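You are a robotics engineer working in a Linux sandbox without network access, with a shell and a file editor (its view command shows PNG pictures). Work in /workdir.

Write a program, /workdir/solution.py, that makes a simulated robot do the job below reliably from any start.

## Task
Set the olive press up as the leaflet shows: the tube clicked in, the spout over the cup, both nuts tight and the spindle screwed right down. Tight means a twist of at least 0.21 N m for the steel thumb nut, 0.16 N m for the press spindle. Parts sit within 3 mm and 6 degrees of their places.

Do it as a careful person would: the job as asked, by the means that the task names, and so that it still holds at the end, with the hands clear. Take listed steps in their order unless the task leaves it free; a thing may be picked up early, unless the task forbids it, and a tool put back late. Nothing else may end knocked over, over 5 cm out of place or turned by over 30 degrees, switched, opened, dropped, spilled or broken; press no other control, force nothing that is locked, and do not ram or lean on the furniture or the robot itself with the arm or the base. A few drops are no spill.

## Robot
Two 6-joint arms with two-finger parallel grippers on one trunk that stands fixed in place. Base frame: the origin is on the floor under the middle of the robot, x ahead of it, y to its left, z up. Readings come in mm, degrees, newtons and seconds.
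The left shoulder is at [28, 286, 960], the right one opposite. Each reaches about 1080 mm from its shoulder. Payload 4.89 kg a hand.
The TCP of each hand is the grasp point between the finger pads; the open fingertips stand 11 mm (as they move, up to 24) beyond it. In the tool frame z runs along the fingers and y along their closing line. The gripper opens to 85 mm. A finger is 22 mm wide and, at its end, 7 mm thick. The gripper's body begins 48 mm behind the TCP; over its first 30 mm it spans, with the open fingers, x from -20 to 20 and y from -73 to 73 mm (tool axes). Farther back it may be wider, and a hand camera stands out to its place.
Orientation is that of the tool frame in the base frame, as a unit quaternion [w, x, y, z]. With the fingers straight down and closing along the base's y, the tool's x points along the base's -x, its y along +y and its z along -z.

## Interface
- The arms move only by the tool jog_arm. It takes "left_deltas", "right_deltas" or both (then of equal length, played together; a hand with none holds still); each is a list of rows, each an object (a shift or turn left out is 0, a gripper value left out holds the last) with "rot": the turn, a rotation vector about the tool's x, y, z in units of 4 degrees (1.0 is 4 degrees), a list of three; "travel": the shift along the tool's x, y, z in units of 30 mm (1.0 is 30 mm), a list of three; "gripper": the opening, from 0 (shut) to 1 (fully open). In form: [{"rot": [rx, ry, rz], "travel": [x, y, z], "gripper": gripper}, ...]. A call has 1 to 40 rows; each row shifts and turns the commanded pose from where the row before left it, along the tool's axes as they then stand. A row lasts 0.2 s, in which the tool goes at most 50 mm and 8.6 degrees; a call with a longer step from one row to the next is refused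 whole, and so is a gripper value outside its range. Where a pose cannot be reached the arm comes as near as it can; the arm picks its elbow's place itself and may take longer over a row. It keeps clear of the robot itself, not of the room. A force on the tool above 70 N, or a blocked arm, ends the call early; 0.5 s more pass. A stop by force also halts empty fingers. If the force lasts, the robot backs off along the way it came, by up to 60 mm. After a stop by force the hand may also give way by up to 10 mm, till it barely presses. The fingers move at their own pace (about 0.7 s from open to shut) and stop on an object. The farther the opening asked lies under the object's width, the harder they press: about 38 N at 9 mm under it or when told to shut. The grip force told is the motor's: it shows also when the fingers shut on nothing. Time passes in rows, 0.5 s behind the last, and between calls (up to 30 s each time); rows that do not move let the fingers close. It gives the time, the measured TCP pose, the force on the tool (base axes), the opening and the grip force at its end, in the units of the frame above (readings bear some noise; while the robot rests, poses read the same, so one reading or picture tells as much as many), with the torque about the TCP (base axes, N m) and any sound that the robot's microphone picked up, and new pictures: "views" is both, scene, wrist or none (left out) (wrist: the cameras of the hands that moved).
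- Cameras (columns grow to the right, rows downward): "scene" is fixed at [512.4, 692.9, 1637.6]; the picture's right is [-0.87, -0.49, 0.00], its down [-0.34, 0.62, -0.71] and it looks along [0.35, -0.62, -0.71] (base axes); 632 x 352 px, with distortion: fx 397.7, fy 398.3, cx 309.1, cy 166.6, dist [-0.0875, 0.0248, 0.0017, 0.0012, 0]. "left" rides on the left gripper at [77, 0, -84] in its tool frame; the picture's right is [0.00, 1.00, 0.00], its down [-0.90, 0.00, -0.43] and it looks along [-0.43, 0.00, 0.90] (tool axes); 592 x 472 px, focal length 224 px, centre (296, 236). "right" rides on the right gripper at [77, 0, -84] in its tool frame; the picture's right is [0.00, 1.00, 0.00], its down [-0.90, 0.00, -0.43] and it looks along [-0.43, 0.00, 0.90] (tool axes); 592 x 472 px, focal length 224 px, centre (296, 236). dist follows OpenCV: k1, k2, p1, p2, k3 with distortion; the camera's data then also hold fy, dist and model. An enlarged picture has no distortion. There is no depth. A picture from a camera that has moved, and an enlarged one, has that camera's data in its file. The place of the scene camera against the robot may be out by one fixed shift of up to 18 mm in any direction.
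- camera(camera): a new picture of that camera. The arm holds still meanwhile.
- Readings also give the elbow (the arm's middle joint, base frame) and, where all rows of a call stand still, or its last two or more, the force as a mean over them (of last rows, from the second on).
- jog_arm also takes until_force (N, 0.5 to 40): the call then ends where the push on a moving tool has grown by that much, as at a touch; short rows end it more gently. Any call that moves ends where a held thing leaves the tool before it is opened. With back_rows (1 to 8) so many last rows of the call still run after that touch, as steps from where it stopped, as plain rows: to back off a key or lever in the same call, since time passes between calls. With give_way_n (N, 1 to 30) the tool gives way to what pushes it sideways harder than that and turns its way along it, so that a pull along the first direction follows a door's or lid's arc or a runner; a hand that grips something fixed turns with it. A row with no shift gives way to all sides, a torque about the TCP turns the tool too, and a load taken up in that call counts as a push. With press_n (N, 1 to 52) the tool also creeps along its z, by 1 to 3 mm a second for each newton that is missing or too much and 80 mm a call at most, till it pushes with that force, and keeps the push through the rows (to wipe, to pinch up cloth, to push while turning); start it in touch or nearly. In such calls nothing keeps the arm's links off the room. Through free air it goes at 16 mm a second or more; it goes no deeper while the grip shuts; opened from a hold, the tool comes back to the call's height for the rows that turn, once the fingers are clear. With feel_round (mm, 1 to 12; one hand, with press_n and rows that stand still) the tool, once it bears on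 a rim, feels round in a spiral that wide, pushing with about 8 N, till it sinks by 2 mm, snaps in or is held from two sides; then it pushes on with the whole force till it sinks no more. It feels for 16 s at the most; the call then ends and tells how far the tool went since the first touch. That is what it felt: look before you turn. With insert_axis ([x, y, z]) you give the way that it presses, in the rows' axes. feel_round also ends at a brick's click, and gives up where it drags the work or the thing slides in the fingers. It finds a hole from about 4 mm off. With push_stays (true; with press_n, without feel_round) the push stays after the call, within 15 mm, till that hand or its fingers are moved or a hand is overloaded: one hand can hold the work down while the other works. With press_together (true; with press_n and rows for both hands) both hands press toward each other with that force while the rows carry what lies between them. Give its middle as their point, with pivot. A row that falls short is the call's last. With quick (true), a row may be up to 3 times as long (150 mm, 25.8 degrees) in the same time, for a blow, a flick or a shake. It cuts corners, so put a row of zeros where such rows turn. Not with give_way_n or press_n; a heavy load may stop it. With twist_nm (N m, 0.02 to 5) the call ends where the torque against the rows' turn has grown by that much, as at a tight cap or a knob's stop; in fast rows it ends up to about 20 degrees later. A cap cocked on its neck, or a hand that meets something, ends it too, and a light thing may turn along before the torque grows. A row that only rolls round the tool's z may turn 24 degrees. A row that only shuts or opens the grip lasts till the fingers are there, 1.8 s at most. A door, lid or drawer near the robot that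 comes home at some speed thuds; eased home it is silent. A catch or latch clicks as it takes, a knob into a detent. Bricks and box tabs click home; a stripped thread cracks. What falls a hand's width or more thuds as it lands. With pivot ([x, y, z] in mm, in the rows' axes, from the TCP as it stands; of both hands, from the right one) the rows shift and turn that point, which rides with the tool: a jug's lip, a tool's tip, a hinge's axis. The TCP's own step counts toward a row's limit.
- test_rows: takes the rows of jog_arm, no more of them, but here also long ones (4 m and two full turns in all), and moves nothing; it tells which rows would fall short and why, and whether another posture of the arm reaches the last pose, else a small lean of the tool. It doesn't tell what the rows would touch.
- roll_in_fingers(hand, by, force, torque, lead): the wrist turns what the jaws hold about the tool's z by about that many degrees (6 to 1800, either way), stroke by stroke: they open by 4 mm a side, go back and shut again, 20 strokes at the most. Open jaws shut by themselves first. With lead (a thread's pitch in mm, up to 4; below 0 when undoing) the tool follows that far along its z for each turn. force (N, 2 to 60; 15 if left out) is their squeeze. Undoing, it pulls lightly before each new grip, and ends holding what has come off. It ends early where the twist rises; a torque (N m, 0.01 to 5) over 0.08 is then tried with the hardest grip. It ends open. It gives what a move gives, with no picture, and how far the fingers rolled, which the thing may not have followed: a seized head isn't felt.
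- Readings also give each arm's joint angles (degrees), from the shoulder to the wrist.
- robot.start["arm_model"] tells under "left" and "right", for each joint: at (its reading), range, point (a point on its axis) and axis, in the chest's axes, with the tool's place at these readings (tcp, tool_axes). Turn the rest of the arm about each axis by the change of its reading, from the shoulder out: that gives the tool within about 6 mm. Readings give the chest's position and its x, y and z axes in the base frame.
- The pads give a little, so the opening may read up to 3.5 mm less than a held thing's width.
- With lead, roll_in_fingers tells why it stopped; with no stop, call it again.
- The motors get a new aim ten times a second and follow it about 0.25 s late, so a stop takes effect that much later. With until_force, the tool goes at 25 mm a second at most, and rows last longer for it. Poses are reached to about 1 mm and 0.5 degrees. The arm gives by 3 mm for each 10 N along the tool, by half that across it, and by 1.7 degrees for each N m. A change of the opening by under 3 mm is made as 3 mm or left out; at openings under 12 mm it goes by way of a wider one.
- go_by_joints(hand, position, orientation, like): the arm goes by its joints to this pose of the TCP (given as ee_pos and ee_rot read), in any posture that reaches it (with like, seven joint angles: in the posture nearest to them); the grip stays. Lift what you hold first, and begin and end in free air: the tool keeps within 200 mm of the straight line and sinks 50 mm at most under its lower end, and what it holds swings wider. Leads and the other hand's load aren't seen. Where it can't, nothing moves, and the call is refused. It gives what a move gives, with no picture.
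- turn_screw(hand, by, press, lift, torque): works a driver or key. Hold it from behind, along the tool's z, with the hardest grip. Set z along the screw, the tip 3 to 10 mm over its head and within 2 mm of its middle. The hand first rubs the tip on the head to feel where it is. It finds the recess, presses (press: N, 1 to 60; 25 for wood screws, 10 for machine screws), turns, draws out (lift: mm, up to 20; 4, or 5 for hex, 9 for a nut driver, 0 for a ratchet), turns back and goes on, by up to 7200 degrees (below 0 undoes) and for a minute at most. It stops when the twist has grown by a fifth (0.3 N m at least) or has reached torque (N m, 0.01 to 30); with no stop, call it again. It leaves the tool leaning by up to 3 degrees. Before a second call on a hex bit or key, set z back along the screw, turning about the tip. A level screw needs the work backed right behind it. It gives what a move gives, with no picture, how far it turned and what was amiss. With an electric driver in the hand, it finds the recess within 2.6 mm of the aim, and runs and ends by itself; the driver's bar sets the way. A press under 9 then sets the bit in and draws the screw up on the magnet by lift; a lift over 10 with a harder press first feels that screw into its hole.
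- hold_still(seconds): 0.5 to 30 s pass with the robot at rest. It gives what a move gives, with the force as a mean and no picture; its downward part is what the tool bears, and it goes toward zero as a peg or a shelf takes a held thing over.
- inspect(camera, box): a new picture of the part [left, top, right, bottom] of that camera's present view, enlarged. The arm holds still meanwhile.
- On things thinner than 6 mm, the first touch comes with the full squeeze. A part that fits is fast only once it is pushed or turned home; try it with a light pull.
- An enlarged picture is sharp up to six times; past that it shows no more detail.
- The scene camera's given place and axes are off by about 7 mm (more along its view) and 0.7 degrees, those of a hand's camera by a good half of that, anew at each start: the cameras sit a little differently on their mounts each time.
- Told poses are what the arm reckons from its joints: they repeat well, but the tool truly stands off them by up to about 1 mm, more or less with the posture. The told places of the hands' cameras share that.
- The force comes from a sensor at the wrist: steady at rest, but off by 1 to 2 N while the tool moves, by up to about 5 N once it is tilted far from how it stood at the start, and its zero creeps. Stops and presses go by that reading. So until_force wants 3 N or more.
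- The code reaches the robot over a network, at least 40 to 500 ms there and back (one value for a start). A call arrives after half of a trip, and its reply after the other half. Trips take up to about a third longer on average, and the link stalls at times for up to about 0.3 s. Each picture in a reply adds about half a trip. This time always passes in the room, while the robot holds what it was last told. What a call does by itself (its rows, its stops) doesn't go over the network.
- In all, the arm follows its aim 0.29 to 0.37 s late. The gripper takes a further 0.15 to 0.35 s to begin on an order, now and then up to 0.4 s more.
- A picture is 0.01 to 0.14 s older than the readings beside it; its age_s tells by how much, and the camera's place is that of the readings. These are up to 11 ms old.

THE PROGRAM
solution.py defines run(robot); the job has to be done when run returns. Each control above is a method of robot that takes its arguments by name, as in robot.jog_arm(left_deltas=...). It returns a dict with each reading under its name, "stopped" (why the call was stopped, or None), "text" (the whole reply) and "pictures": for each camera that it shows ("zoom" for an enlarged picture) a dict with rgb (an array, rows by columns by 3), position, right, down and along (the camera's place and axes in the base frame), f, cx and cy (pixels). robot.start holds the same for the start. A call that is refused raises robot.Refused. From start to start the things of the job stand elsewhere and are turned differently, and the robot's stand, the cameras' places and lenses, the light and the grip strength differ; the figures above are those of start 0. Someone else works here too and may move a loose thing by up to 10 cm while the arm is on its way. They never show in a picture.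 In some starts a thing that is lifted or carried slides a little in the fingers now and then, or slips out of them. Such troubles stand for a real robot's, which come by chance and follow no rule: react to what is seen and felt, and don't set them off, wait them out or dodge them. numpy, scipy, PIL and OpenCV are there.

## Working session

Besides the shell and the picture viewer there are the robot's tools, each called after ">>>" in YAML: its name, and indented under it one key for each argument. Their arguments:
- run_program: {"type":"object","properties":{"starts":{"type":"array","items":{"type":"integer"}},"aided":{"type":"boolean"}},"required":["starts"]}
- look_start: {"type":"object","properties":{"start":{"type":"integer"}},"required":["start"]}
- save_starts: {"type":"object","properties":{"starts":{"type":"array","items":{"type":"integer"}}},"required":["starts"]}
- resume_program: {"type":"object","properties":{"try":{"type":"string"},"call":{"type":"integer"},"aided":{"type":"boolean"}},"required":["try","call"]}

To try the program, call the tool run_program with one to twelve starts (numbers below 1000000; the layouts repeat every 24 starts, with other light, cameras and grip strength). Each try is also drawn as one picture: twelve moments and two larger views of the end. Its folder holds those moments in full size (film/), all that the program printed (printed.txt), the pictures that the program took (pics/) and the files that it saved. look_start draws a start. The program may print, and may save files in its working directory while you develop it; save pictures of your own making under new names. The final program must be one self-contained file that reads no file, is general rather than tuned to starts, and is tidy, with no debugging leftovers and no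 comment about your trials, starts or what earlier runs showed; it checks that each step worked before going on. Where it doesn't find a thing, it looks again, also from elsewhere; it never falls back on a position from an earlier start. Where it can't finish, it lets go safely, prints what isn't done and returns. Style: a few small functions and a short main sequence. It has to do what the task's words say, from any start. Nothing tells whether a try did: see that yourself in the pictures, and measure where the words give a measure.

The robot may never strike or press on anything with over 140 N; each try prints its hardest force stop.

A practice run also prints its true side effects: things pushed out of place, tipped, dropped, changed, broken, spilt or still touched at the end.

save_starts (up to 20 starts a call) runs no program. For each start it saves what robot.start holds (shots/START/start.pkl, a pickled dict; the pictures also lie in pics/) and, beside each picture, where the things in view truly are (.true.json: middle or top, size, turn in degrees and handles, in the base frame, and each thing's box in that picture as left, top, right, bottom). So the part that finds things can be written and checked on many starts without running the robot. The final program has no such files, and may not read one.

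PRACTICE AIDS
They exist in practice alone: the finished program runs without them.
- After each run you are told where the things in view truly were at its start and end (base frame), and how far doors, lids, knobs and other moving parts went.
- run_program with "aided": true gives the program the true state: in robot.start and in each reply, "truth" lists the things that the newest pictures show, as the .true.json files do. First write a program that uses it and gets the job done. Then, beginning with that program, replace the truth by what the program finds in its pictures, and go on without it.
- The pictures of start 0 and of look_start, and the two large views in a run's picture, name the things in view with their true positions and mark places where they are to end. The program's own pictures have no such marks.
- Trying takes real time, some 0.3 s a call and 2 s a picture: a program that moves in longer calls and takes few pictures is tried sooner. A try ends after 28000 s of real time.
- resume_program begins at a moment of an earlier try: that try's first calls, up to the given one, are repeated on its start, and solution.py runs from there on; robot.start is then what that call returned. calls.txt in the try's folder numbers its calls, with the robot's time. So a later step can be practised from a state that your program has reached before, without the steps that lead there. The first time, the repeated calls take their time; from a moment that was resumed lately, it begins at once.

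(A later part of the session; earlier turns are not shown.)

```bash
cd /workdir && cat mk.sh && wc -l src/*.py dev/*.py && cat src/00_head.py src/10_pose.py src/20_kin.py src/30_pic.py
```

```text
#!/bin/bash
cd /workdir; cat src/*.py "$@" > solution.py; python3 -m py_compile solution.py
    21 src/00_head.py
    61 src/10_pose.py
    78 src/20_kin.py
    37 src/30_pic.py
   117 src/32_fit.py
   108 src/34_shapes.py
    74 src/36_find.py
   213 src/40_arm.py
   119 src/50_parts.py
   283 src/60_look.py
   211 src/70_handle.py
   182 src/80_steps.py
    98 dev/base.py
    36 dev/c1.py
    13 dev/c2.py
    25 dev/common.py
    14 dev/dA.py
    16 dev/dB.py
    17 dev/drop.py
    40 dev/e1.py
    17 dev/f1.py
    30 dev/f2.py
    14 dev/f3.py
    43 dev/f4.py
     6 dev/full.py
    17 dev/g1.py
    23 dev/g2.py
    15 dev/g3.py
    14 dev/g4.py
    17 dev/g5.py
    13 dev/g6.py
    39 dev/g7.py
    23 dev/h1.py
    13 dev/h2.py
    19 dev/h3.py
   103 dev/harness.py
    25 dev/lib.py
    38 dev/mock.py
    13 dev/mont.py
     9 dev/p1.py
    26 dev/s1.py
    34 dev/s2.py
    12 dev/s3.py
     8 dev/s4.py
    38 dev/s5.py
    18 dev/t1.py
    18 dev/t10.py
    18 dev/t2.py
    30 dev/t3.py
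    17 dev/t4.py
    25 dev/t5.py
    34 dev/t6.py
    18 dev/t7.py
    42 dev/t8.py
    35 dev/t9.py
     9 dev/w1.py
    17 dev/w2.py
    35 dev/w3.py
    13 dev/w4.py
  2701 total
"""Sets up the olive press in the order of its leaflet.

Lengths are in mm, angles in degrees, and poses are 4x4 matrices in the robot's base frame.
"""
import contextlib
import dataclasses
import functools
import itertools
import math

import cv2
import numpy as np
from scipy.ndimage import gaussian_filter1d
from scipy.optimize import least_squares
from scipy.spatial.transform import Rotation


class Trouble(Exception):
    """A step did not work out."""


# ---------------------------------------------------------------- poses

def shift(x=0.0, y=0.0, z=0.0):
    pose = np.eye(4)
    pose[:3, 3] = x, y, z
    return pose


def spin(axis, angle):
    """A turn about the 'x', 'y' or 'z' axis."""
    i, j = {'x': (1, 2), 'y': (2, 0), 'z': (0, 1)}[axis]
    c, s = math.cos(math.radians(angle)), math.sin(math.radians(angle))
    pose = np.eye(4)
    pose[i, i], pose[i, j], pose[j, i], pose[j, j] = c, -s, s, c
    return pose


def nudge(six):
    """The pose made of a shift and a rotation vector."""
    pose = shift(*six[:3])
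    pose[:3, :3] = Rotation.from_rotvec(six[3:], degrees=True).as_matrix()
    return pose


def between(a, b):
    """The shift and rotation vector from pose a to pose b, in a's axes."""
    step = inverse(a) @ b
    return np.r_[step[:3, 3], Rotation.from_matrix(step[:3, :3]).as_rotvec(degrees=True)]


def inverse(pose):
    back = np.eye(4)
    back[:3, :3] = pose[:3, :3].T
    return back @ shift(*-pose[:3, 3])


def carry(pose, points):
    return np.asarray(points, float) @ pose[:3, :3].T + pose[:3, 3]


def carry_balls(pose, balls):
    return np.c_[carry(pose, balls[:, :3]), balls[:, 3]]


def norm(vectors):
    return np.linalg.norm(vectors, axis=-1)


def unit(vectors):
    return vectors / np.maximum(norm(vectors), 1e-9)[..., None]


def bearing(vector):
    return math.degrees(math.atan2(vector[1], vector[0]))


def pointing(azimuth=0, tilt=0, roll=0):
    """The tool's attitude: fingers down, tilted to point towards an azimuth, rolled about itself."""
    return spin('z', azimuth) @ spin('y', 180 - tilt) @ spin('z', roll)


# ---------------------------------------------------------------- the arms' build

SHOULDER = np.array([60.0, -420.0, 960.0])      # of the right arm; the left one is its mirror image
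UPPER_ARM, FOREARM, WRIST_SIDE, WRIST_NECK, HAND = 425.0, 392.0, 134.0, 100.0, 242.0
JOINT_LOW = np.array([-100, -60, 12, -60, -160, -170])
JOINT_HIGH = np.array([100, 105, 155, 265, 160, 170])
MIRROR = {'right': np.eye(4), 'left': np.diag([1.0, -1.0, 1.0, 1.0])}


def forward(side, joints):
    """The tool's pose, and the places of the elbow and the three wrist joints."""
    elbow = shift(*SHOULDER) @ spin('z', joints[0]) @ spin('y', joints[1]) @ shift(z=UPPER_ARM)
    first = elbow @ spin('y', joints[2]) @ shift(z=FOREARM)
    second = first @ shift(y=WRIST_SIDE) @ spin('y', -joints[3])
    third = second @ shift(x=WRIST_NECK) @ spin('x', 90 - joints[4])
    tool = third @ spin('z', -joints[5]) @ pointing() @ shift(z=HAND)
    links = carry(MIRROR[side], [link[:3, 3] for link in (elbow, first, second, third)])
    return MIRROR[side] @ tool @ MIRROR[side], links


def backward(side, tool, flipped=False):
    """The joint angles for a pose of the tool, or None where the arm cannot take it."""
    tool = MIRROR[side] @ tool @ MIRROR[side]
    wrist = tool[:3, 3] - HAND * tool[:3, 2] - SHOULDER
    if norm(wrist[:2]) < 2 * WRIST_SIDE:
        return None
    pan = bearing(wrist) - math.degrees(math.asin(WRIST_SIDE / norm(wrist[:2])))
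    turns = (spin('z', -pan) @ tool @ pointing())[:3, :3]
    sign = -1 if flipped else 1
    pitch = bearing(sign * turns[[2, 0], 2])
    swing = bearing([-turns[1, 2], sign * norm(turns[1, :2])])
    roll = -bearing(sign * turns[1, [1, 0]])
    x, _, z = carry(spin('z', -pan), wrist) - WRIST_NECK * spin('y', pitch)[:3, 0]
    cosine = (x * x + z * z - UPPER_ARM ** 2 - FOREARM ** 2) / (2 * UPPER_ARM * FOREARM)
    if abs(cosine) > 1:
        return None
    bend = math.acos(cosine)
    lift = bearing([z, x]) - bearing([UPPER_ARM + FOREARM * cosine, FOREARM * math.sin(bend)])
    bend = math.degrees(bend)
    joints = np.array([pan, lift, bend, (lift + bend - pitch + 76) % 360 - 76, swing, roll])
    inside = np.all(joints > JOINT_LOW) and np.all(joints < JOINT_HIGH) and abs(joints[4]) > 20
    return joints if inside else None


def tip_length(opening):
    """How far the fingertips stand beyond the TCP."""
    return 24 - 13.4 * (opening / 85) ** 2.8


@functools.lru_cache
def hand_balls(opening):
    """Balls (x, y, z, radius) in the tool's axes that cover the gripper and its camera."""
    tip, half = tip_length(opening), opening / 2
    profile = (3.5, 4, 4), (6.5, 13, 6.5), (6.5, 22, 6.5), (6.5, 31, 6.5), (9, 46, 9), (25, 50, 8)
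    finger = [(x, half + y, tip - back, r) for y, back, r in profile for x in ((-7, 0, 7) if r < 7 else (-7, 7))]
    finger += [(0, half / 2 + 40, tip / 2 - 60, 14), (0, 58, -74, 15), (0, 20, -76, 24)]
    body = [(82, 0, -100, 21), (-42, 0, -102, 24), (0, 0, -125, 42), (0, 0, -165, 42), (0, 0, -205, 45)]
    return np.vstack([finger, np.multiply(finger, (1, -1, 1, 1)), body])


def arm_balls(side, joints, opening, load=()):
    """Balls in the base frame that cover the forearm, the wrist, the hand and its load."""
    tool, links = forward(side, joints)
    hand = np.vstack([hand_balls(opening), *load])
    limbs = np.vstack([np.linspace(links[0], links[1], 6), np.linspace(links[1], links[3], 3)[1:], links[2]])
    return np.vstack([carry_balls(tool, hand), np.c_[limbs, np.full(len(limbs), 58)]])


def gaps(balls, blocks):
    """The gap from each ball to each upright block (x, y, yaw, half length, half width, rounding, top)."""
    x, y, yaw, length, width, rounding, top = blocks.T
    dx, dy = balls[:, :1] - x, balls[:, 1:2] - y
    c, s = np.cos(np.radians(yaw)), np.sin(np.radians(yaw))
    beside = np.hypot(np.maximum(abs(c * dx + s * dy) - length, 0), np.maximum(abs(c * dy - s * dx) - width, 0))
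    beside, above = beside - rounding, balls[:, 2:3] - top
    return np.where((beside > 0) & (above > 0), np.hypot(beside, above), np.maximum(beside, above)) - balls[:, 3:]


# ---------------------------------------------------------------- pictures

class Picture:
    """A picture with its camera, and the balls that may hide things in it."""

    def __init__(self, shot, correction, hiders, wood=None):
        self.rgb = shot['rgb'].astype(np.float32)
        self.told = np.eye(4)
        self.told[:3] = np.column_stack([shot[key] for key in ('right', 'down', 'along', 'position')])
        self.camera = self.told @ correction
        self.f, self.centre = shot['f'], np.array([shot['cx'], shot['cy']]) - 0.5
        self.hiders, self.wood = hiders, wood

    def project(self, points):
        local = carry(inverse(self.camera), points)
        return self.centre + self.f * local[..., :2] / np.maximum(local[..., 2:], 1)

    def pixel_size(self, points):
        return carry(inverse(self.camera), points)[..., 2] / self.f

    def sample(self, pixels, image=None):
        x, y = np.moveaxis(pixels.astype(np.float32), -1, 0)
        return cv2.remap(self.rgb if image is None else image, x, y, cv2.INTER_LINEAR, borderMode=cv2.BORDER_REPLICATE)

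    def shows(self, points):
        """Which of the points lie in the picture and are not hidden."""
        pixels = self.project(points)
        seen = np.all((pixels > 3) & (pixels < np.array(self.rgb.shape[1::-1]) - 4), axis=-1)
        rays = points - self.camera[:3, 3]
        lengths = norm(rays)
        for ball in self.hiders:
            offset = ball[:3] - self.camera[:3, 3]
            along = np.clip(rays @ offset / lengths, 0, lengths)
            seen &= offset @ offset - along * (2 * (rays @ offset) / lengths - along) > ball[3] ** 2
        return seen
```

```bash
cd /workdir && cat src/32_fit.py src/34_shapes.py src/36_find.py
```

```text
# ---------------------------------------------------------------- fitting outlines to pictures
# An outline is an array of rows (point, tangent, tint). The tint is how the colour on the left of
# the edge differs from that on its right, as the camera sees it; with ANY, every contrast counts.

ANY, LIGHT, DARK, STEEL = (0, 0, 0), (0.3, 0.5, 0.8), (-0.58, -0.58, -0.58), (-0.3, 0.1, 0.95)
BLUE, BLACK, BROWN = (-0.75, -0.6, -0.2), (-0.85, -0.5, -0.1), (-0.7, -0.65, -0.3)
RED, OLIVE = (0.1, -0.95, -0.2), (-1.0, 1.7, -0.9)


def ring(radius, z=0, count=48):
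    angles = np.arange(count) * 2 * np.pi / count
    return np.c_[radius * np.cos(angles), radius * np.sin(angles), np.full(count, z)]


def rectangle(x, y, z=0):
    corners = np.array([(x, -y, z), (x, y, z), (-x, y, z), (-x, -y, z)])
    return np.vstack([segment(a, b, count=int(norm(b - a) / 5))[:, :3] for a, b in zip(corners, np.roll(corners, -1, 0))])


def segment(start, end, tint=ANY, count=12):
    points = np.linspace(start, end, 2 * count + 1)[1::2]
    return np.c_[points, np.tile([*unit(np.subtract(end, start)), *tint], (count, 1))]


def loop(points, tint=ANY):
    return np.c_[points, unit(np.roll(points, -1, 0) - np.roll(points, 1, 0)), np.tile(tint, (len(points), 1))]


def circle(radius, z, tint=ANY, x=0, y=0, count=48):
    return loop(ring(radius, z, count) + (x, y, 0), tint)


def backwards(edges):
    return edges * (1, 1, 1, -1, -1, -1, 1, 1, 1)


def near_side(edges, eye):
    """Which edges of an anticlockwise loop about the z axis lie on the side that faces the eye."""
    return np.cross(eye - edges[:, :3], edges[:, 3:6])[:, 2] > 0


def clear_of(edges, eye, radius, z):
    """Which of the edges below a round plate about the z axis are not hidden by it."""
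    towards = eye - edges[:, :3]
    return (eye[2] < z) | (norm((edges[:, :3] + towards * (z - edges[:, 2:3]) / towards[:, 2:])[:, :2]) > radius)


def silhouette(eye, cloud, tint, count=72):
    """The outline of the convex body that a cloud of points spans."""
    rays = cloud - eye
    ahead = unit(rays.mean(axis=0))
    across = unit(np.cross(ahead, (0.6, 0.5, 0.62)))
    flat = rays @ np.c_[across, np.cross(across, ahead)] / (rays @ ahead)[:, None]
    hull = cv2.convexHull(flat.astype(np.float32), returnPoints=False).ravel()
    hull = np.r_[hull, hull[0]]
    way = np.r_[0, np.cumsum(norm(np.diff(flat[hull], axis=0)))]
    stations = np.linspace(0, way[-1], count, endpoint=False)
    return loop(np.column_stack([np.interp(stations, way, values) for values in cloud[hull].T]), tint)


@functools.lru_cache
def lathe(*profile):
    """The cloud of a body of revolution; its profile is made of (radius, z)."""
    return np.vstack([ring(radius, z, 72) for radius, z in profile])


def find_edges(picture, outline, pose, reach):
    """For each point of an outline in view: the point, the edge found near it, its normal and its contrast."""
    edges = outline(carry(inverse(pose), picture.camera[:3, 3]))
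    edges = edges[picture.shows(carry(pose, edges[:, :3]))]
    if not len(edges):
        return np.empty((0, 3)), np.empty((0, 2)), np.empty((0, 2)), np.empty(0)
    points = carry(pose, edges[:, :3])
    pixels, size = picture.project(points), picture.pixel_size(points)
    along = unit(picture.project(carry(pose, edges[:, :3] + 0.1 * edges[:, 3:6])) - pixels)
    inward = along[:, ::-1] * (1, -1)
    width = np.maximum(reach / size, 1.5)[:, None]
    offsets = np.arange(-math.ceil(1.5 * width.max()) - 3, math.ceil(1.5 * width.max()) + 3.1, 0.5)
    lines = pixels[:, None] + offsets[:, None] * inward[:, None]
    colours = sum(picture.sample(lines + step * along[:, None]) for step in (-1.5, 0, 1.5)) / 3
    slope = gaussian_filter1d(colours, 2, axis=1, order=1) / np.sqrt(colours.mean(axis=(1, 2), keepdims=True) + 20)
    tints = edges[:, None, 6:]
    response = np.where(norm(tints) > 0, np.maximum(np.sum(slope * tints, axis=2), 0), 0.7 * norm(slope))
    peaks = (response >= np.roll(response, 1, axis=1)) & (response > np.roll(response, -1, axis=1))
    scores = (response * peaks * np.exp(-(offsets / width) ** 2))[:, 1:-1]
    best, row = scores.argmax(axis=1) + 1, np.arange(len(edges))
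    before, top, after = (response[row, best + i] for i in (-1, 0, 1))
    found = offsets[best] + 0.25 * (after - before) / np.maximum(2 * top - before - after, 1e-6)
    return edges[:, :3], pixels + found[:, None] * inward, inward * size[:, None], top * (scores.max(axis=1) > 0)


def fit(outline, pictures, place, stiffness, reaches):
    """Finds the parameters for which an outline, at place(parameters, picture), lies on the pictures' edges.

    Each parameter is drawn towards zero with its stiffness. Also gives the share of points that match.
    """
    def misses(parameters):
        return np.concatenate([
            np.sum((picture.project(carry(place(parameters, picture), points)) - found) * normals, axis=1)
            for picture, (points, found, normals, _) in zip(pictures, matches)])

    def cost(parameters):
        miss = misses(parameters)
        return np.r_[weights * miss / (1 + (3 * miss / reach) ** 2) ** 0.45, stiffness * parameters]

    parameters, stiffness = np.zeros(len(stiffness)), np.array(stiffness)
    for reach in reaches:
        matches = [find_edges(picture, outline, place(parameters, picture), reach) for picture in pictures]
        contrast = np.concatenate([match[3] for match in matches])
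        if len(contrast) < 12:
            return parameters, 0.0
        weights = np.minimum(contrast / 0.3, 1)
        parameters = least_squares(cost, parameters, max_nfev=15).x
    tolerance = np.maximum(0.8, np.concatenate([norm(match[2]) for match in matches]))
    return parameters, float(np.mean((abs(misses(parameters)) < tolerance) & (contrast > 0.08)))


# ---------------------------------------------------------------- the press and its parts
# The press's frame lies on the floor under its middle, with the cup's ring towards -x. A part's frame
# lies in the middle of its underside as it is to be fitted, with z up; the pan's spout is towards -x.
# Mats and disc go either way up, so theirs lies in their very middle.

TABLE, BOARD, BED, PAN_FLOOR, SHOULDERS, BEAM_TOP, STUD_TOPS = 740.0, 754.0, 810.0, 814.0, 904.0, 928.0, 940.0
POSTS, RING_X = (-105.0, 105.0), -117.0
RACK_TOP, SLOT_PITCH = 784.0, 52.0
TABLE_BLOCK = (950, 0, 0, 400, 900, 0, TABLE)


def press_outline(eye):
    return np.vstack([circle(80, BED, (0.7, 0, 0.7), count=96),
                      circle(28.3, BOARD + 4, LIGHT, RING_X), circle(24.3, BOARD + 4, DARK, RING_X),
                      *(circle(5, BOARD + 1, LIGHT, -145, y, 16) for y in (-120, 120)),
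                      *(circle(9, SHOULDERS, LIGHT, 0, y, 16) for y in POSTS)])


def bed_outline(eye):
    return np.vstack([silhouette(eye, lathe((80, BED - 10), (80, BED)), RED, 48), circle(28.3, BOARD + 4, STEEL, RING_X)])


def cup_outline(eye):
    return np.vstack([circle(26.5, 46), circle(24, 46, BLUE), silhouette(eye, lathe((20.5, 0), (22, 2), (26.5, 46)), BLUE)])


def cup_body(eye):
    """Its outline from any side."""
    mouth, foot = circle(26.5, 46), circle(20.5, 0)
    rings = [mouth, circle(24, 46)] if eye[2] > 46 else [foot] if eye[2] < 0 else []
    return np.vstack([*rings, silhouette(eye, lathe((20.5, 0), (22, 2), (26.5, 46)), BLUE)])


def pan_outline(eye):
    rim = np.vstack([circle(75, 24, STEEL, count=90), circle(72, 24, count=90)])
    spout = [segment((-104, -10.5, 16), (-78, -10.5, 16), STEEL), segment((-78, 10.5, 16), (-104, 10.5, 16), STEEL),
             *(segment((-104, y, 16), (-78, y, 16)) for y in (-7.5, 7.5))]
    return np.vstack([rim[(rim[:, 0] > 0) | (abs(rim[:, 1]) > 12)], *spout, circle(4, 19, count=12)])


def tube_outline(eye, tint=STEEL):
    facing = [angle for angle in range(0, 360, 30) if math.cos(math.radians(angle - bearing(eye))) > 0.7]
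    dots = [loop(carry(spin('z', angle) @ shift(11, 0, z) @ spin('y', 90), ring(1.2, count=4)), DARK)
            for angle in facing for z in (24, 34, 44)]
    return np.vstack([silhouette(eye, lathe((10.4, 0), (10.4, 53.5), (5.2, 62)), tint), *dots])


def mat_outline(eye):
    return silhouette(eye, lathe((55, -4.3), (58, -3), (59.2, 0), (58, 3), (55, 4.3)), OLIVE, 90)


def disc_outline(eye):
    """Its rim, which is all that stands out while it is on edge."""
    rim = np.vstack([circle(60, -2, STEEL, count=120), backwards(circle(60, 2, STEEL, count=120))])
    return rim[np.tile(near_side(rim[:120], eye), 2)]


def disc_face(eye):
    face = math.copysign(2, eye[2])
    return np.vstack([circle(60, face, count=90), circle(12.5, face, count=30)]) if abs(eye[2]) > 40 else disc_outline(eye)


def block_outline(eye):
    return np.vstack([silhouette(eye, lathe((58, 0), (58, 12)), BROWN), circle(22, 36, count=32)])


def block_top(eye):
    """Its plate's upper rim and its knob, which stand out against the press as well."""
    rim = circle(58, 12, count=90)
    return np.vstack([rim[clear_of(rim, eye, 24, 36)], circle(22, 36, count=32), silhouette(eye, lathe((22, 12), (22, 36)), ANY, 40)])


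def beam_outline(eye):
    top = loop(rectangle(20, 125, 24))
    return np.vstack([silhouette(eye, np.vstack([rectangle(20, 125), top[:, :3]]), RED, 116), top[near_side(top, eye)],
                      circle(8.3, 24, DARK, count=20), *(circle(4.5, 24, DARK, 0, y, 16) for y in POSTS)])


def nut_outline(eye):
    return np.vstack([circle(14, 17, STEEL), circle(4.1, 17, DARK, count=24)])


def nut_body(eye):
    """Its whole outline, which holds from any side."""
    body, collar = silhouette(eye, lathe((13.7, 6), (14.7, 7), (14.7, 16), (13.7, 17)), ANY, 48), circle(9, 0, count=36)
    if eye[2] < 0:
        return np.vstack([body, collar, backwards(circle(4.1, 0, DARK, count=16))])
    top = [circle(13.7, 17, count=32), circle(4.1, 17, DARK, count=16)] if eye[2] > 30 else []
    return np.vstack([body, collar[near_side(collar, eye) & clear_of(collar, eye, 14, 6.5)], *top])


def on_the_knob(points):
    """The points, moved in or out to the six-lobed side of the spindle's knob."""
    x, y, z = points.T
    radius = 25.2 + 2.3 * np.cos(6 * np.arctan2(y, x)) - np.maximum(z - 70, 0)
    return np.c_[unit(points[:, :2]) * radius[:, None], z]


def spindle_outline(eye):
    knob = silhouette(eye, on_the_knob(lathe((1, 57), (1, 70), (1, 73))), BLACK, 90)
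    shaft = silhouette(eye, lathe((6, 0), (7.6, 2), (7.6, 50)), STEEL, 56)
    return np.vstack([loop(on_the_knob(knob[:, :3]), BLACK), shaft[clear_of(shaft, eye, 28, 56) & (shaft[:, 2] < 48)]])


def stand_outline(eye):
    return np.vstack([circle(8.5, 30, DARK), loop(rectangle(28, 28, 30))])


# ---------------------------------------------------------------- finding things by their colours
# For each tint, the range of its (brightness, greyness, rosiness), all measured against the table's wood.

COLOURS = {
    STEEL: ((0.1, 0.16, -0.2), (9, 0.9, 0.15)),
    BLUE: ((-9, 1.25, -9), (0, 9, 9)),
    BLACK: ((-1.4, 0.5, -0.2), (0.1, 1.45, 0.2)),
    RED: ((-9, -9, 0.15), (9, 0.9, 9)),
    BROWN: ((-1.1, 0.14, 0.02), (-0.05, 0.6, 0.25)),
    OLIVE: ((-9, -9, -9), (9, 0.35, -0.075)),
    DARK: ((-9, -9, -9), (-0.7, 9, 9)),
}
SOFTNESS = (0.2, 0.1, 0.05)
TABLE_TOP = np.array([(x, y, TABLE) for x in range(580, 1100, 3) for y in range(-690, 690, 3)])


def wood_colour(picture):
    points = TABLE_TOP[::67]
    points = points[picture.shows(points) & (abs(points[:, 0] - 830) < 200) & (abs(abs(points[:, 1]) - 400) < 200)]
    return np.median(picture.sample(picture.project(points)[None])[0], axis=0)


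def likeness(picture, tint):
    """How well each pixel has the colour of this tint, from 0 to 1."""
    red, green, blue = np.moveaxis(np.log((cv2.GaussianBlur(picture.rgb, (0, 0), 0.8) + 10) / (picture.wood + 10)), -1, 0)
    bright, cool = (red + green + blue) / 3, blue - red
    features = np.dstack([bright, cool - 0.45 * bright, red - green + 0.45 * cool])
    low, high = COLOURS[tint]
    inside = np.minimum(features - low, high - features) / SOFTNESS
    return np.clip(inside.min(axis=2) + 0.5, 0, 1).astype(np.float32)


def colour_match(picture, outline, pose, shifts=np.zeros((1, 3)), stride=1):
    """For each shift of the pose: how far the outline has its own colours inside it and others outside."""
    eye = picture.camera[:3, 3]
    edges = outline(carry(inverse(pose), eye))[::stride]
    marks = []
    for tint in COLOURS:
        own = edges[np.all(edges[:, 6:] == tint, axis=1)]
        if len(own):
            points = carry(pose, own[:, :3])
            inward = unit(np.cross(eye - points, own[:, 3:6] @ pose[:3, :3].T))
            outside, *inside = (picture.sample(picture.project(shifts[:, None] + points + depth * inward), likeness(picture, tint))
                                for depth in (-3.5, 1.5, 4, 7))
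            marks.append(np.max(inside, axis=0) - outside)
    return np.hstack(marks).mean(axis=1)


def search(picture, part, area, count):
    """The poses in which a part may be resting in an area of the table, the likeliest first."""
    image = likeness(picture, part.tint)
    size = int(4 * part.bounds(np.eye(4))[1] / picture.pixel_size(area.mean(axis=0)))
    patches = cv2.dilate(image, np.ones((11, 11))) - cv2.blur(image, (size, size))
    found = []
    for rest, yaws in (entry for entry in part.rests if entry[1]):
        tops = area + (0, 0, np.max(carry(rest, part.balls[:, :3])[:, 2] + part.balls[:, 3]))
        strength = [picture.sample(piece[None], patches)[0] for piece in np.array_split(picture.project(tops), 8)]
        strong = np.concatenate(strength) > 0.45
        spots = area[strong][picture.shows(tops[strong])]
        cells = np.unique(spots // 60, axis=0, return_inverse=True)[1].ravel()
        for cell in set(cells):
            group = spots[cells == cell]
            middle = group.mean(axis=0)
            marks = np.array([colour_match(picture, part.outline, shift(*middle) @ spin('z', yaw) @ rest, group - middle, 3)
                              for yaw in yaws])
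            found += [(mark, spot, rest, yaws[i]) for mark, i, spot in zip(marks.max(axis=0), marks.argmax(axis=0), group) if mark > 0.25]
    best = []
    for _, spot, rest, yaw in sorted(found, key=lambda entry: -entry[0]):
        if len(best) < count and all(norm(spot - better) > 25 for better, _ in best):
            best.append((spot, shift(*spot) @ spin('z', yaw) @ rest))
    return [pose for _, pose in best]
```

```bash
cd /workdir && cat src/40_arm.py
```

```text
# ---------------------------------------------------------------- moving an arm

ROW_TRAVEL, ROW_TURN = 30.0, 4.0                # the units of a row
REST = np.array([-12.0, -8, 98, 100, 90, 0])
FLIP_POSTURES = {False: np.array([-11.0, -11, 130, 179, 81, -5]), True: np.array([-10.0, 3, 91, -26, -81, -5])}


class Arm:
    """One arm with its gripper and camera; blocks maps names to the things that it must not hit."""

    def __init__(self, robot, side, blocks):
        self.robot, self.side, self.blocks = robot, side, blocks
        self.outwards = 1 if side == 'left' else -1
        self.other = self.press = self.wood = self.table_view = None
        self.held = self.origin = None          # the held part's pose in the tool's axes, and where it was taken
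        self.load, self.things, self.correction, self.rest = [], [], np.eye(4), REST
        self.sounds = ''
        self.read(robot.start)
        self.aim = self.pose
        self.full_view = Picture(robot.start['pictures'][side], self.correction, [])
        self.mount = inverse(self.pose) @ self.full_view.told

    def read(self, reply):
        value = lambda name: np.array(reply[f'{self.side}_{name}'], float)
        self.pose = shift(*value('ee_pos'))
        self.pose[:3, :3] = Rotation.from_quat(np.roll(value('ee_rot'), -1)).as_matrix()
        self.joints = np.delete(value('joint angles'), 2)
        self.force, self.moment, self.opening = value('force'), value('moment'), float(value('opening'))
        self.reply = reply
        self.sounds += ''.join(line for line in reply.get('text', '').splitlines() if line.startswith('heard'))

    def balls(self, joints=None, loaded=True):
        return arm_balls(self.side, self.joints if joints is None else joints, self.opening, self.load if loaded else [])

    def obstacles(self, *ignored):
        return np.array([block for name, group in self.blocks.items() if name not in ignored for block in group], float)

    def rows(self, poses, step, turn):
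        """Rows that lead the commanded pose through the poses, in the tenths to which the robot takes them."""
        rows = []
        for goal in poses:
            start, whole = self.aim, between(self.aim, goal)
            count = max(1, math.ceil(max(norm(whole[:3]) / step, norm(whole[3:]) / turn)))
            for share in np.arange(1, count + 1) / count:
                six = between(self.aim, start @ nudge(share * whole)).round(1)
                rows.append({'travel': list(six[:3] / ROW_TRAVEL), 'rot': list(six[3:] / ROW_TURN)})
                self.aim = self.aim @ nudge(six)
        return rows

    def jog(self, rows, **options):
        """Plays rows; returns why they were stopped, or None."""
        for first in range(0, len(rows), 40):
            self.read(self.robot.jog_arm(**{self.side + '_deltas': rows[first:first + 40]}, **options))
            if self.reply['stopped']:
                self.aim = self.pose
                if 'left the tool' in self.reply['stopped']:
                    self.load, self.held = [], None
                break
        return self.reply['stopped']

    def follow(self, *poses, step=30, turn=7, **options):
        return self.jog(self.rows(poses, step, turn), **options)

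    def move(self, *poses, step=30):
        stopped = self.follow(*poses, step=step)
        if stopped or norm(between(self.pose, poses[-1])[:3]) > 15:
            self.aim = self.pose
            raise Trouble(f'the {self.side} arm did not get through ({stopped})')

    def settle(self, goal, within=0.45):
        """Moves to a pose and takes up what the arm's dead band leaves."""
        self.move(goal)
        for _ in range(4):
            miss = between(self.pose, goal)
            if norm(miss[:3]) < within and norm(miss[3:]) < within:
                break
            self.aim = self.aim @ nudge(-0.7 * miss)
            self.move(shift(z=2.5) @ goal, shift(z=2.5) @ goal, goal, goal)

    def grip(self, opening):
        self.jog([{'gripper': float(np.clip(opening / 85, 0, 1))}])

    def feel(self):
        """The force on the tool at rest."""
        self.jog([{}] * 3)
        self.other.read(self.reply)
        return self.force

    def raised(self, joints):
        """Postures above this one, each with how much higher it is; straight above it as far as the arm reaches."""
        tool = forward(self.side, joints)[0]
        straight = [(rise, backward(self.side, shift(z=rise) @ tool, joints[4] < 0)) for rise in (40, 80, 130, 200)]
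        swung = [(15 * angle, joints - angle * np.array([0, 1, 0, 1, 0, 0])) for angle in (0, 7, 15, 25, 40)]
        return [(rise, posture) for rise, posture in straight + swung if posture is not None and abs(posture - joints).max() < 90]

    def ways_over(self, goal):
        """Postures on ways to a goal that are raised at their ends, the lowest first."""
        pairs = sorted(itertools.product(self.raised(self.joints), self.raised(goal)), key=lambda pair: pair[0][0] + pair[1][0])
        return [[self.joints, first, last, goal] for (_, first), (_, last) in pairs]

    def ways_round(self, goal):
        """Postures on curves for the load, those first on which it is least high and least over other things."""
        shares, (middle, blocks) = np.linspace(0, 1, 13), (self.load[0][:, :3].mean(axis=0), self.obstacles())
        tools = [forward(self.side, self.joints + min(1, share / 0.75) * (goal - self.joints))[0] for share in shares]
        start, end = carry(tools[0], middle), carry(tools[-1], middle)
        weights = np.column_stack([math.comb(3, n) * shares ** n * (1 - shares) ** (3 - n) for n in range(4)])
        curves = [weights @ [start, start + (x, 0, z), end + last, end] for x in (0, -150, -320) for z in (0, 100, 220)
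                  for last in [*ring(180, 0, 12)[3:10], *ring(400, 0, 12)[3:10], *ring(180, 60, 12)[3:10], (0, 0, 60)]]

        def risk(curve):
            under = np.c_[curve[1:, :2], np.full((12, 2), (BOARD + 36, 35))]
            return norm(np.diff(curve, axis=0)) @ (curve[1:, 2] - TABLE + 250 * (gaps(under, blocks).min(axis=1) < 0))

        for curve in sorted(curves, key=risk):
            postures = [backward(self.side, shift(*point - carry(tool, middle)) @ tool, goal[4] < 0) for point, tool in zip(curve, tools)]
            if all(joints is not None for joints in postures) and abs(np.diff(postures, axis=0)).max() < 45:
                yield postures

    def leg(self, start, end, step):
        """Joint angles from start to end, for each of which the tool goes on by a step at most."""
        poses = [forward(self.side, joints)[0] for joints in np.linspace(start, end, 5)]
        steps = np.array(list(map(between, poses, poses[1:])))
        count = 4 * max(norm(steps[:, :3]).max() / step, norm(steps[:, 3:]).max() / 7)
        return np.linspace(start, end, math.ceil(count) + 1)[1:]

    def route(self, goal):
        """Joint angles along a free way to the goal, closer together where there is little room."""
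        blocks, other = self.obstacles(), self.other.balls()

        def room(joints):
            balls = self.balls(joints)
            apart = norm(balls[:, None, :3] - other[:, :3]) - balls[:, 3:] - other[:, 3]
            return np.r_[gaps(balls, blocks).min(axis=0), apart.min()]

        if room(goal).min() < -4:
            raise Trouble(f'no room for the {self.side} arm')
        given = np.minimum(room(self.joints), room(goal)) - 2
        trials = [(12, self.ways_round)] * len(self.load) + [(margin, self.ways_over) for margin in (20, 10, 4, 0)]
        for margin, ways in trials:
            for corners in ways(goal):
                free = lambda way: all(np.all(room(joints) > np.minimum(margin, given)) for joints in way)
                way = free(corners[1:-1]) and [joints for leg in zip(corners, corners[1:]) for joints in self.leg(*leg, 22 if self.load else 38)]
                if way and free(way):
                    return [joints for a, b in zip([self.joints] + way, way)
                            for joints in (self.leg(a, b, 12) if room(b).min() < 20 else [b])]
        raise Trouble(f'no free way for the {self.side} arm')

    def flip(self, flipped):
        """Turns the wrist over, where there is room for it."""
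        for aside in np.outer((0, -7, 7, -14, -21), (1, 0, 0, 0, 0, 0)):
            self.travel(FLIP_POSTURES[not flipped] + aside)
            goal = FLIP_POSTURES[flipped] + aside
            pose = forward(self.side, goal)[0]
            with contextlib.suppress(self.robot.Refused):
                self.read(self.robot.go_by_joints(hand=self.side, position=list(pose[:3, 3]), like=list(np.insert(goal, 2, 0)),
                                                  orientation=list(np.roll(Rotation.from_matrix(pose[:3, :3]).as_quat(), 1))))
                self.aim = self.pose
            if flipped == (self.joints[4] < 0):
                return
        raise Trouble(f'the {self.side} wrist could not be turned over')

    def travel(self, goal):
        """Goes to these joint angles through free air."""
        if (goal[4] < 0) != (self.joints[4] < 0):
            self.flip(bool(goal[4] < 0))
        if norm(between(self.aim, self.pose)[:3]) > 1.5 or norm(between(self.aim, self.pose)[3:]) > 0.8:
            log('aim off', between(self.aim, self.pose))
            self.aim = self.pose
        if abs(goal - self.joints).max() > 0.5:
            self.move(*(forward(self.side, joints)[0] for joints in self.route(goal)), step=45)

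    def stand_by(self):
        self.travel(self.rest)

    def go(self, pose, flipped=False):
        goal = backward(self.side, pose, flipped)
        if goal is None:
            raise Trouble(f'out of reach of the {self.side} arm')
        self.travel(goal)

    def ease(self, poses, flipped, opening, blocks):
        """How well the arm can take all these poses: more with room about it and away from its limits."""
        postures = [backward(self.side, pose, flipped) for pose in poses]
        if any(joints is None for joints in postures) or np.ptp(postures, axis=0).max() > 180:
            return -math.inf
        marks = []
        for joints in postures:
            balls = arm_balls(self.side, joints, opening)
            gap = gaps(balls, blocks).min()
            if min(gap, np.min(balls[:, 2] - balls[:, 3]) - TABLE) < 0:
                return -math.inf
            marks.append(12 * math.log(min(gap, 30) + 1) + min(joints[2], 45) / 3
                         - abs(joints[5]) / 25 - (abs(abs(joints[4]) - 90) / 25) ** 2)
        return min(marks)

    def viewpoint(self, target, distance, attitude):
        """The tool's pose from which its camera sees a target clear of the fingers."""
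        sight = self.mount[:3, 3] + distance * unit(np.array([-0.17, 0, 1]))
        return shift(*target) @ attitude @ shift(*-sight)

    def snap(self, target, radius):
        """An enlarged picture of the ball about a target."""
        view = self.full_view
        view.camera = self.pose @ self.mount @ self.correction
        corners = view.project(target + radius * np.vstack([np.eye(3), -np.eye(3)]) @ view.camera[:3, :3].T)
        size = np.array(view.rgb.shape[1::-1])
        low = np.clip(corners[[0, 1, 3, 4]].min(axis=0), 0, size - 30)
        high = np.clip(corners[[0, 1, 3, 4]].max(axis=0), low + 30, size)
        reply = self.robot.inspect(camera=self.side, box=[int(v) for v in (*low, *high)])
        hiders = np.vstack([carry_balls(self.pose, hand_balls(self.opening)[:-5]), self.other.balls(loaded=False)])
        return Picture(reply['pictures']['zoom'], self.correction, hiders, self.wood)
```

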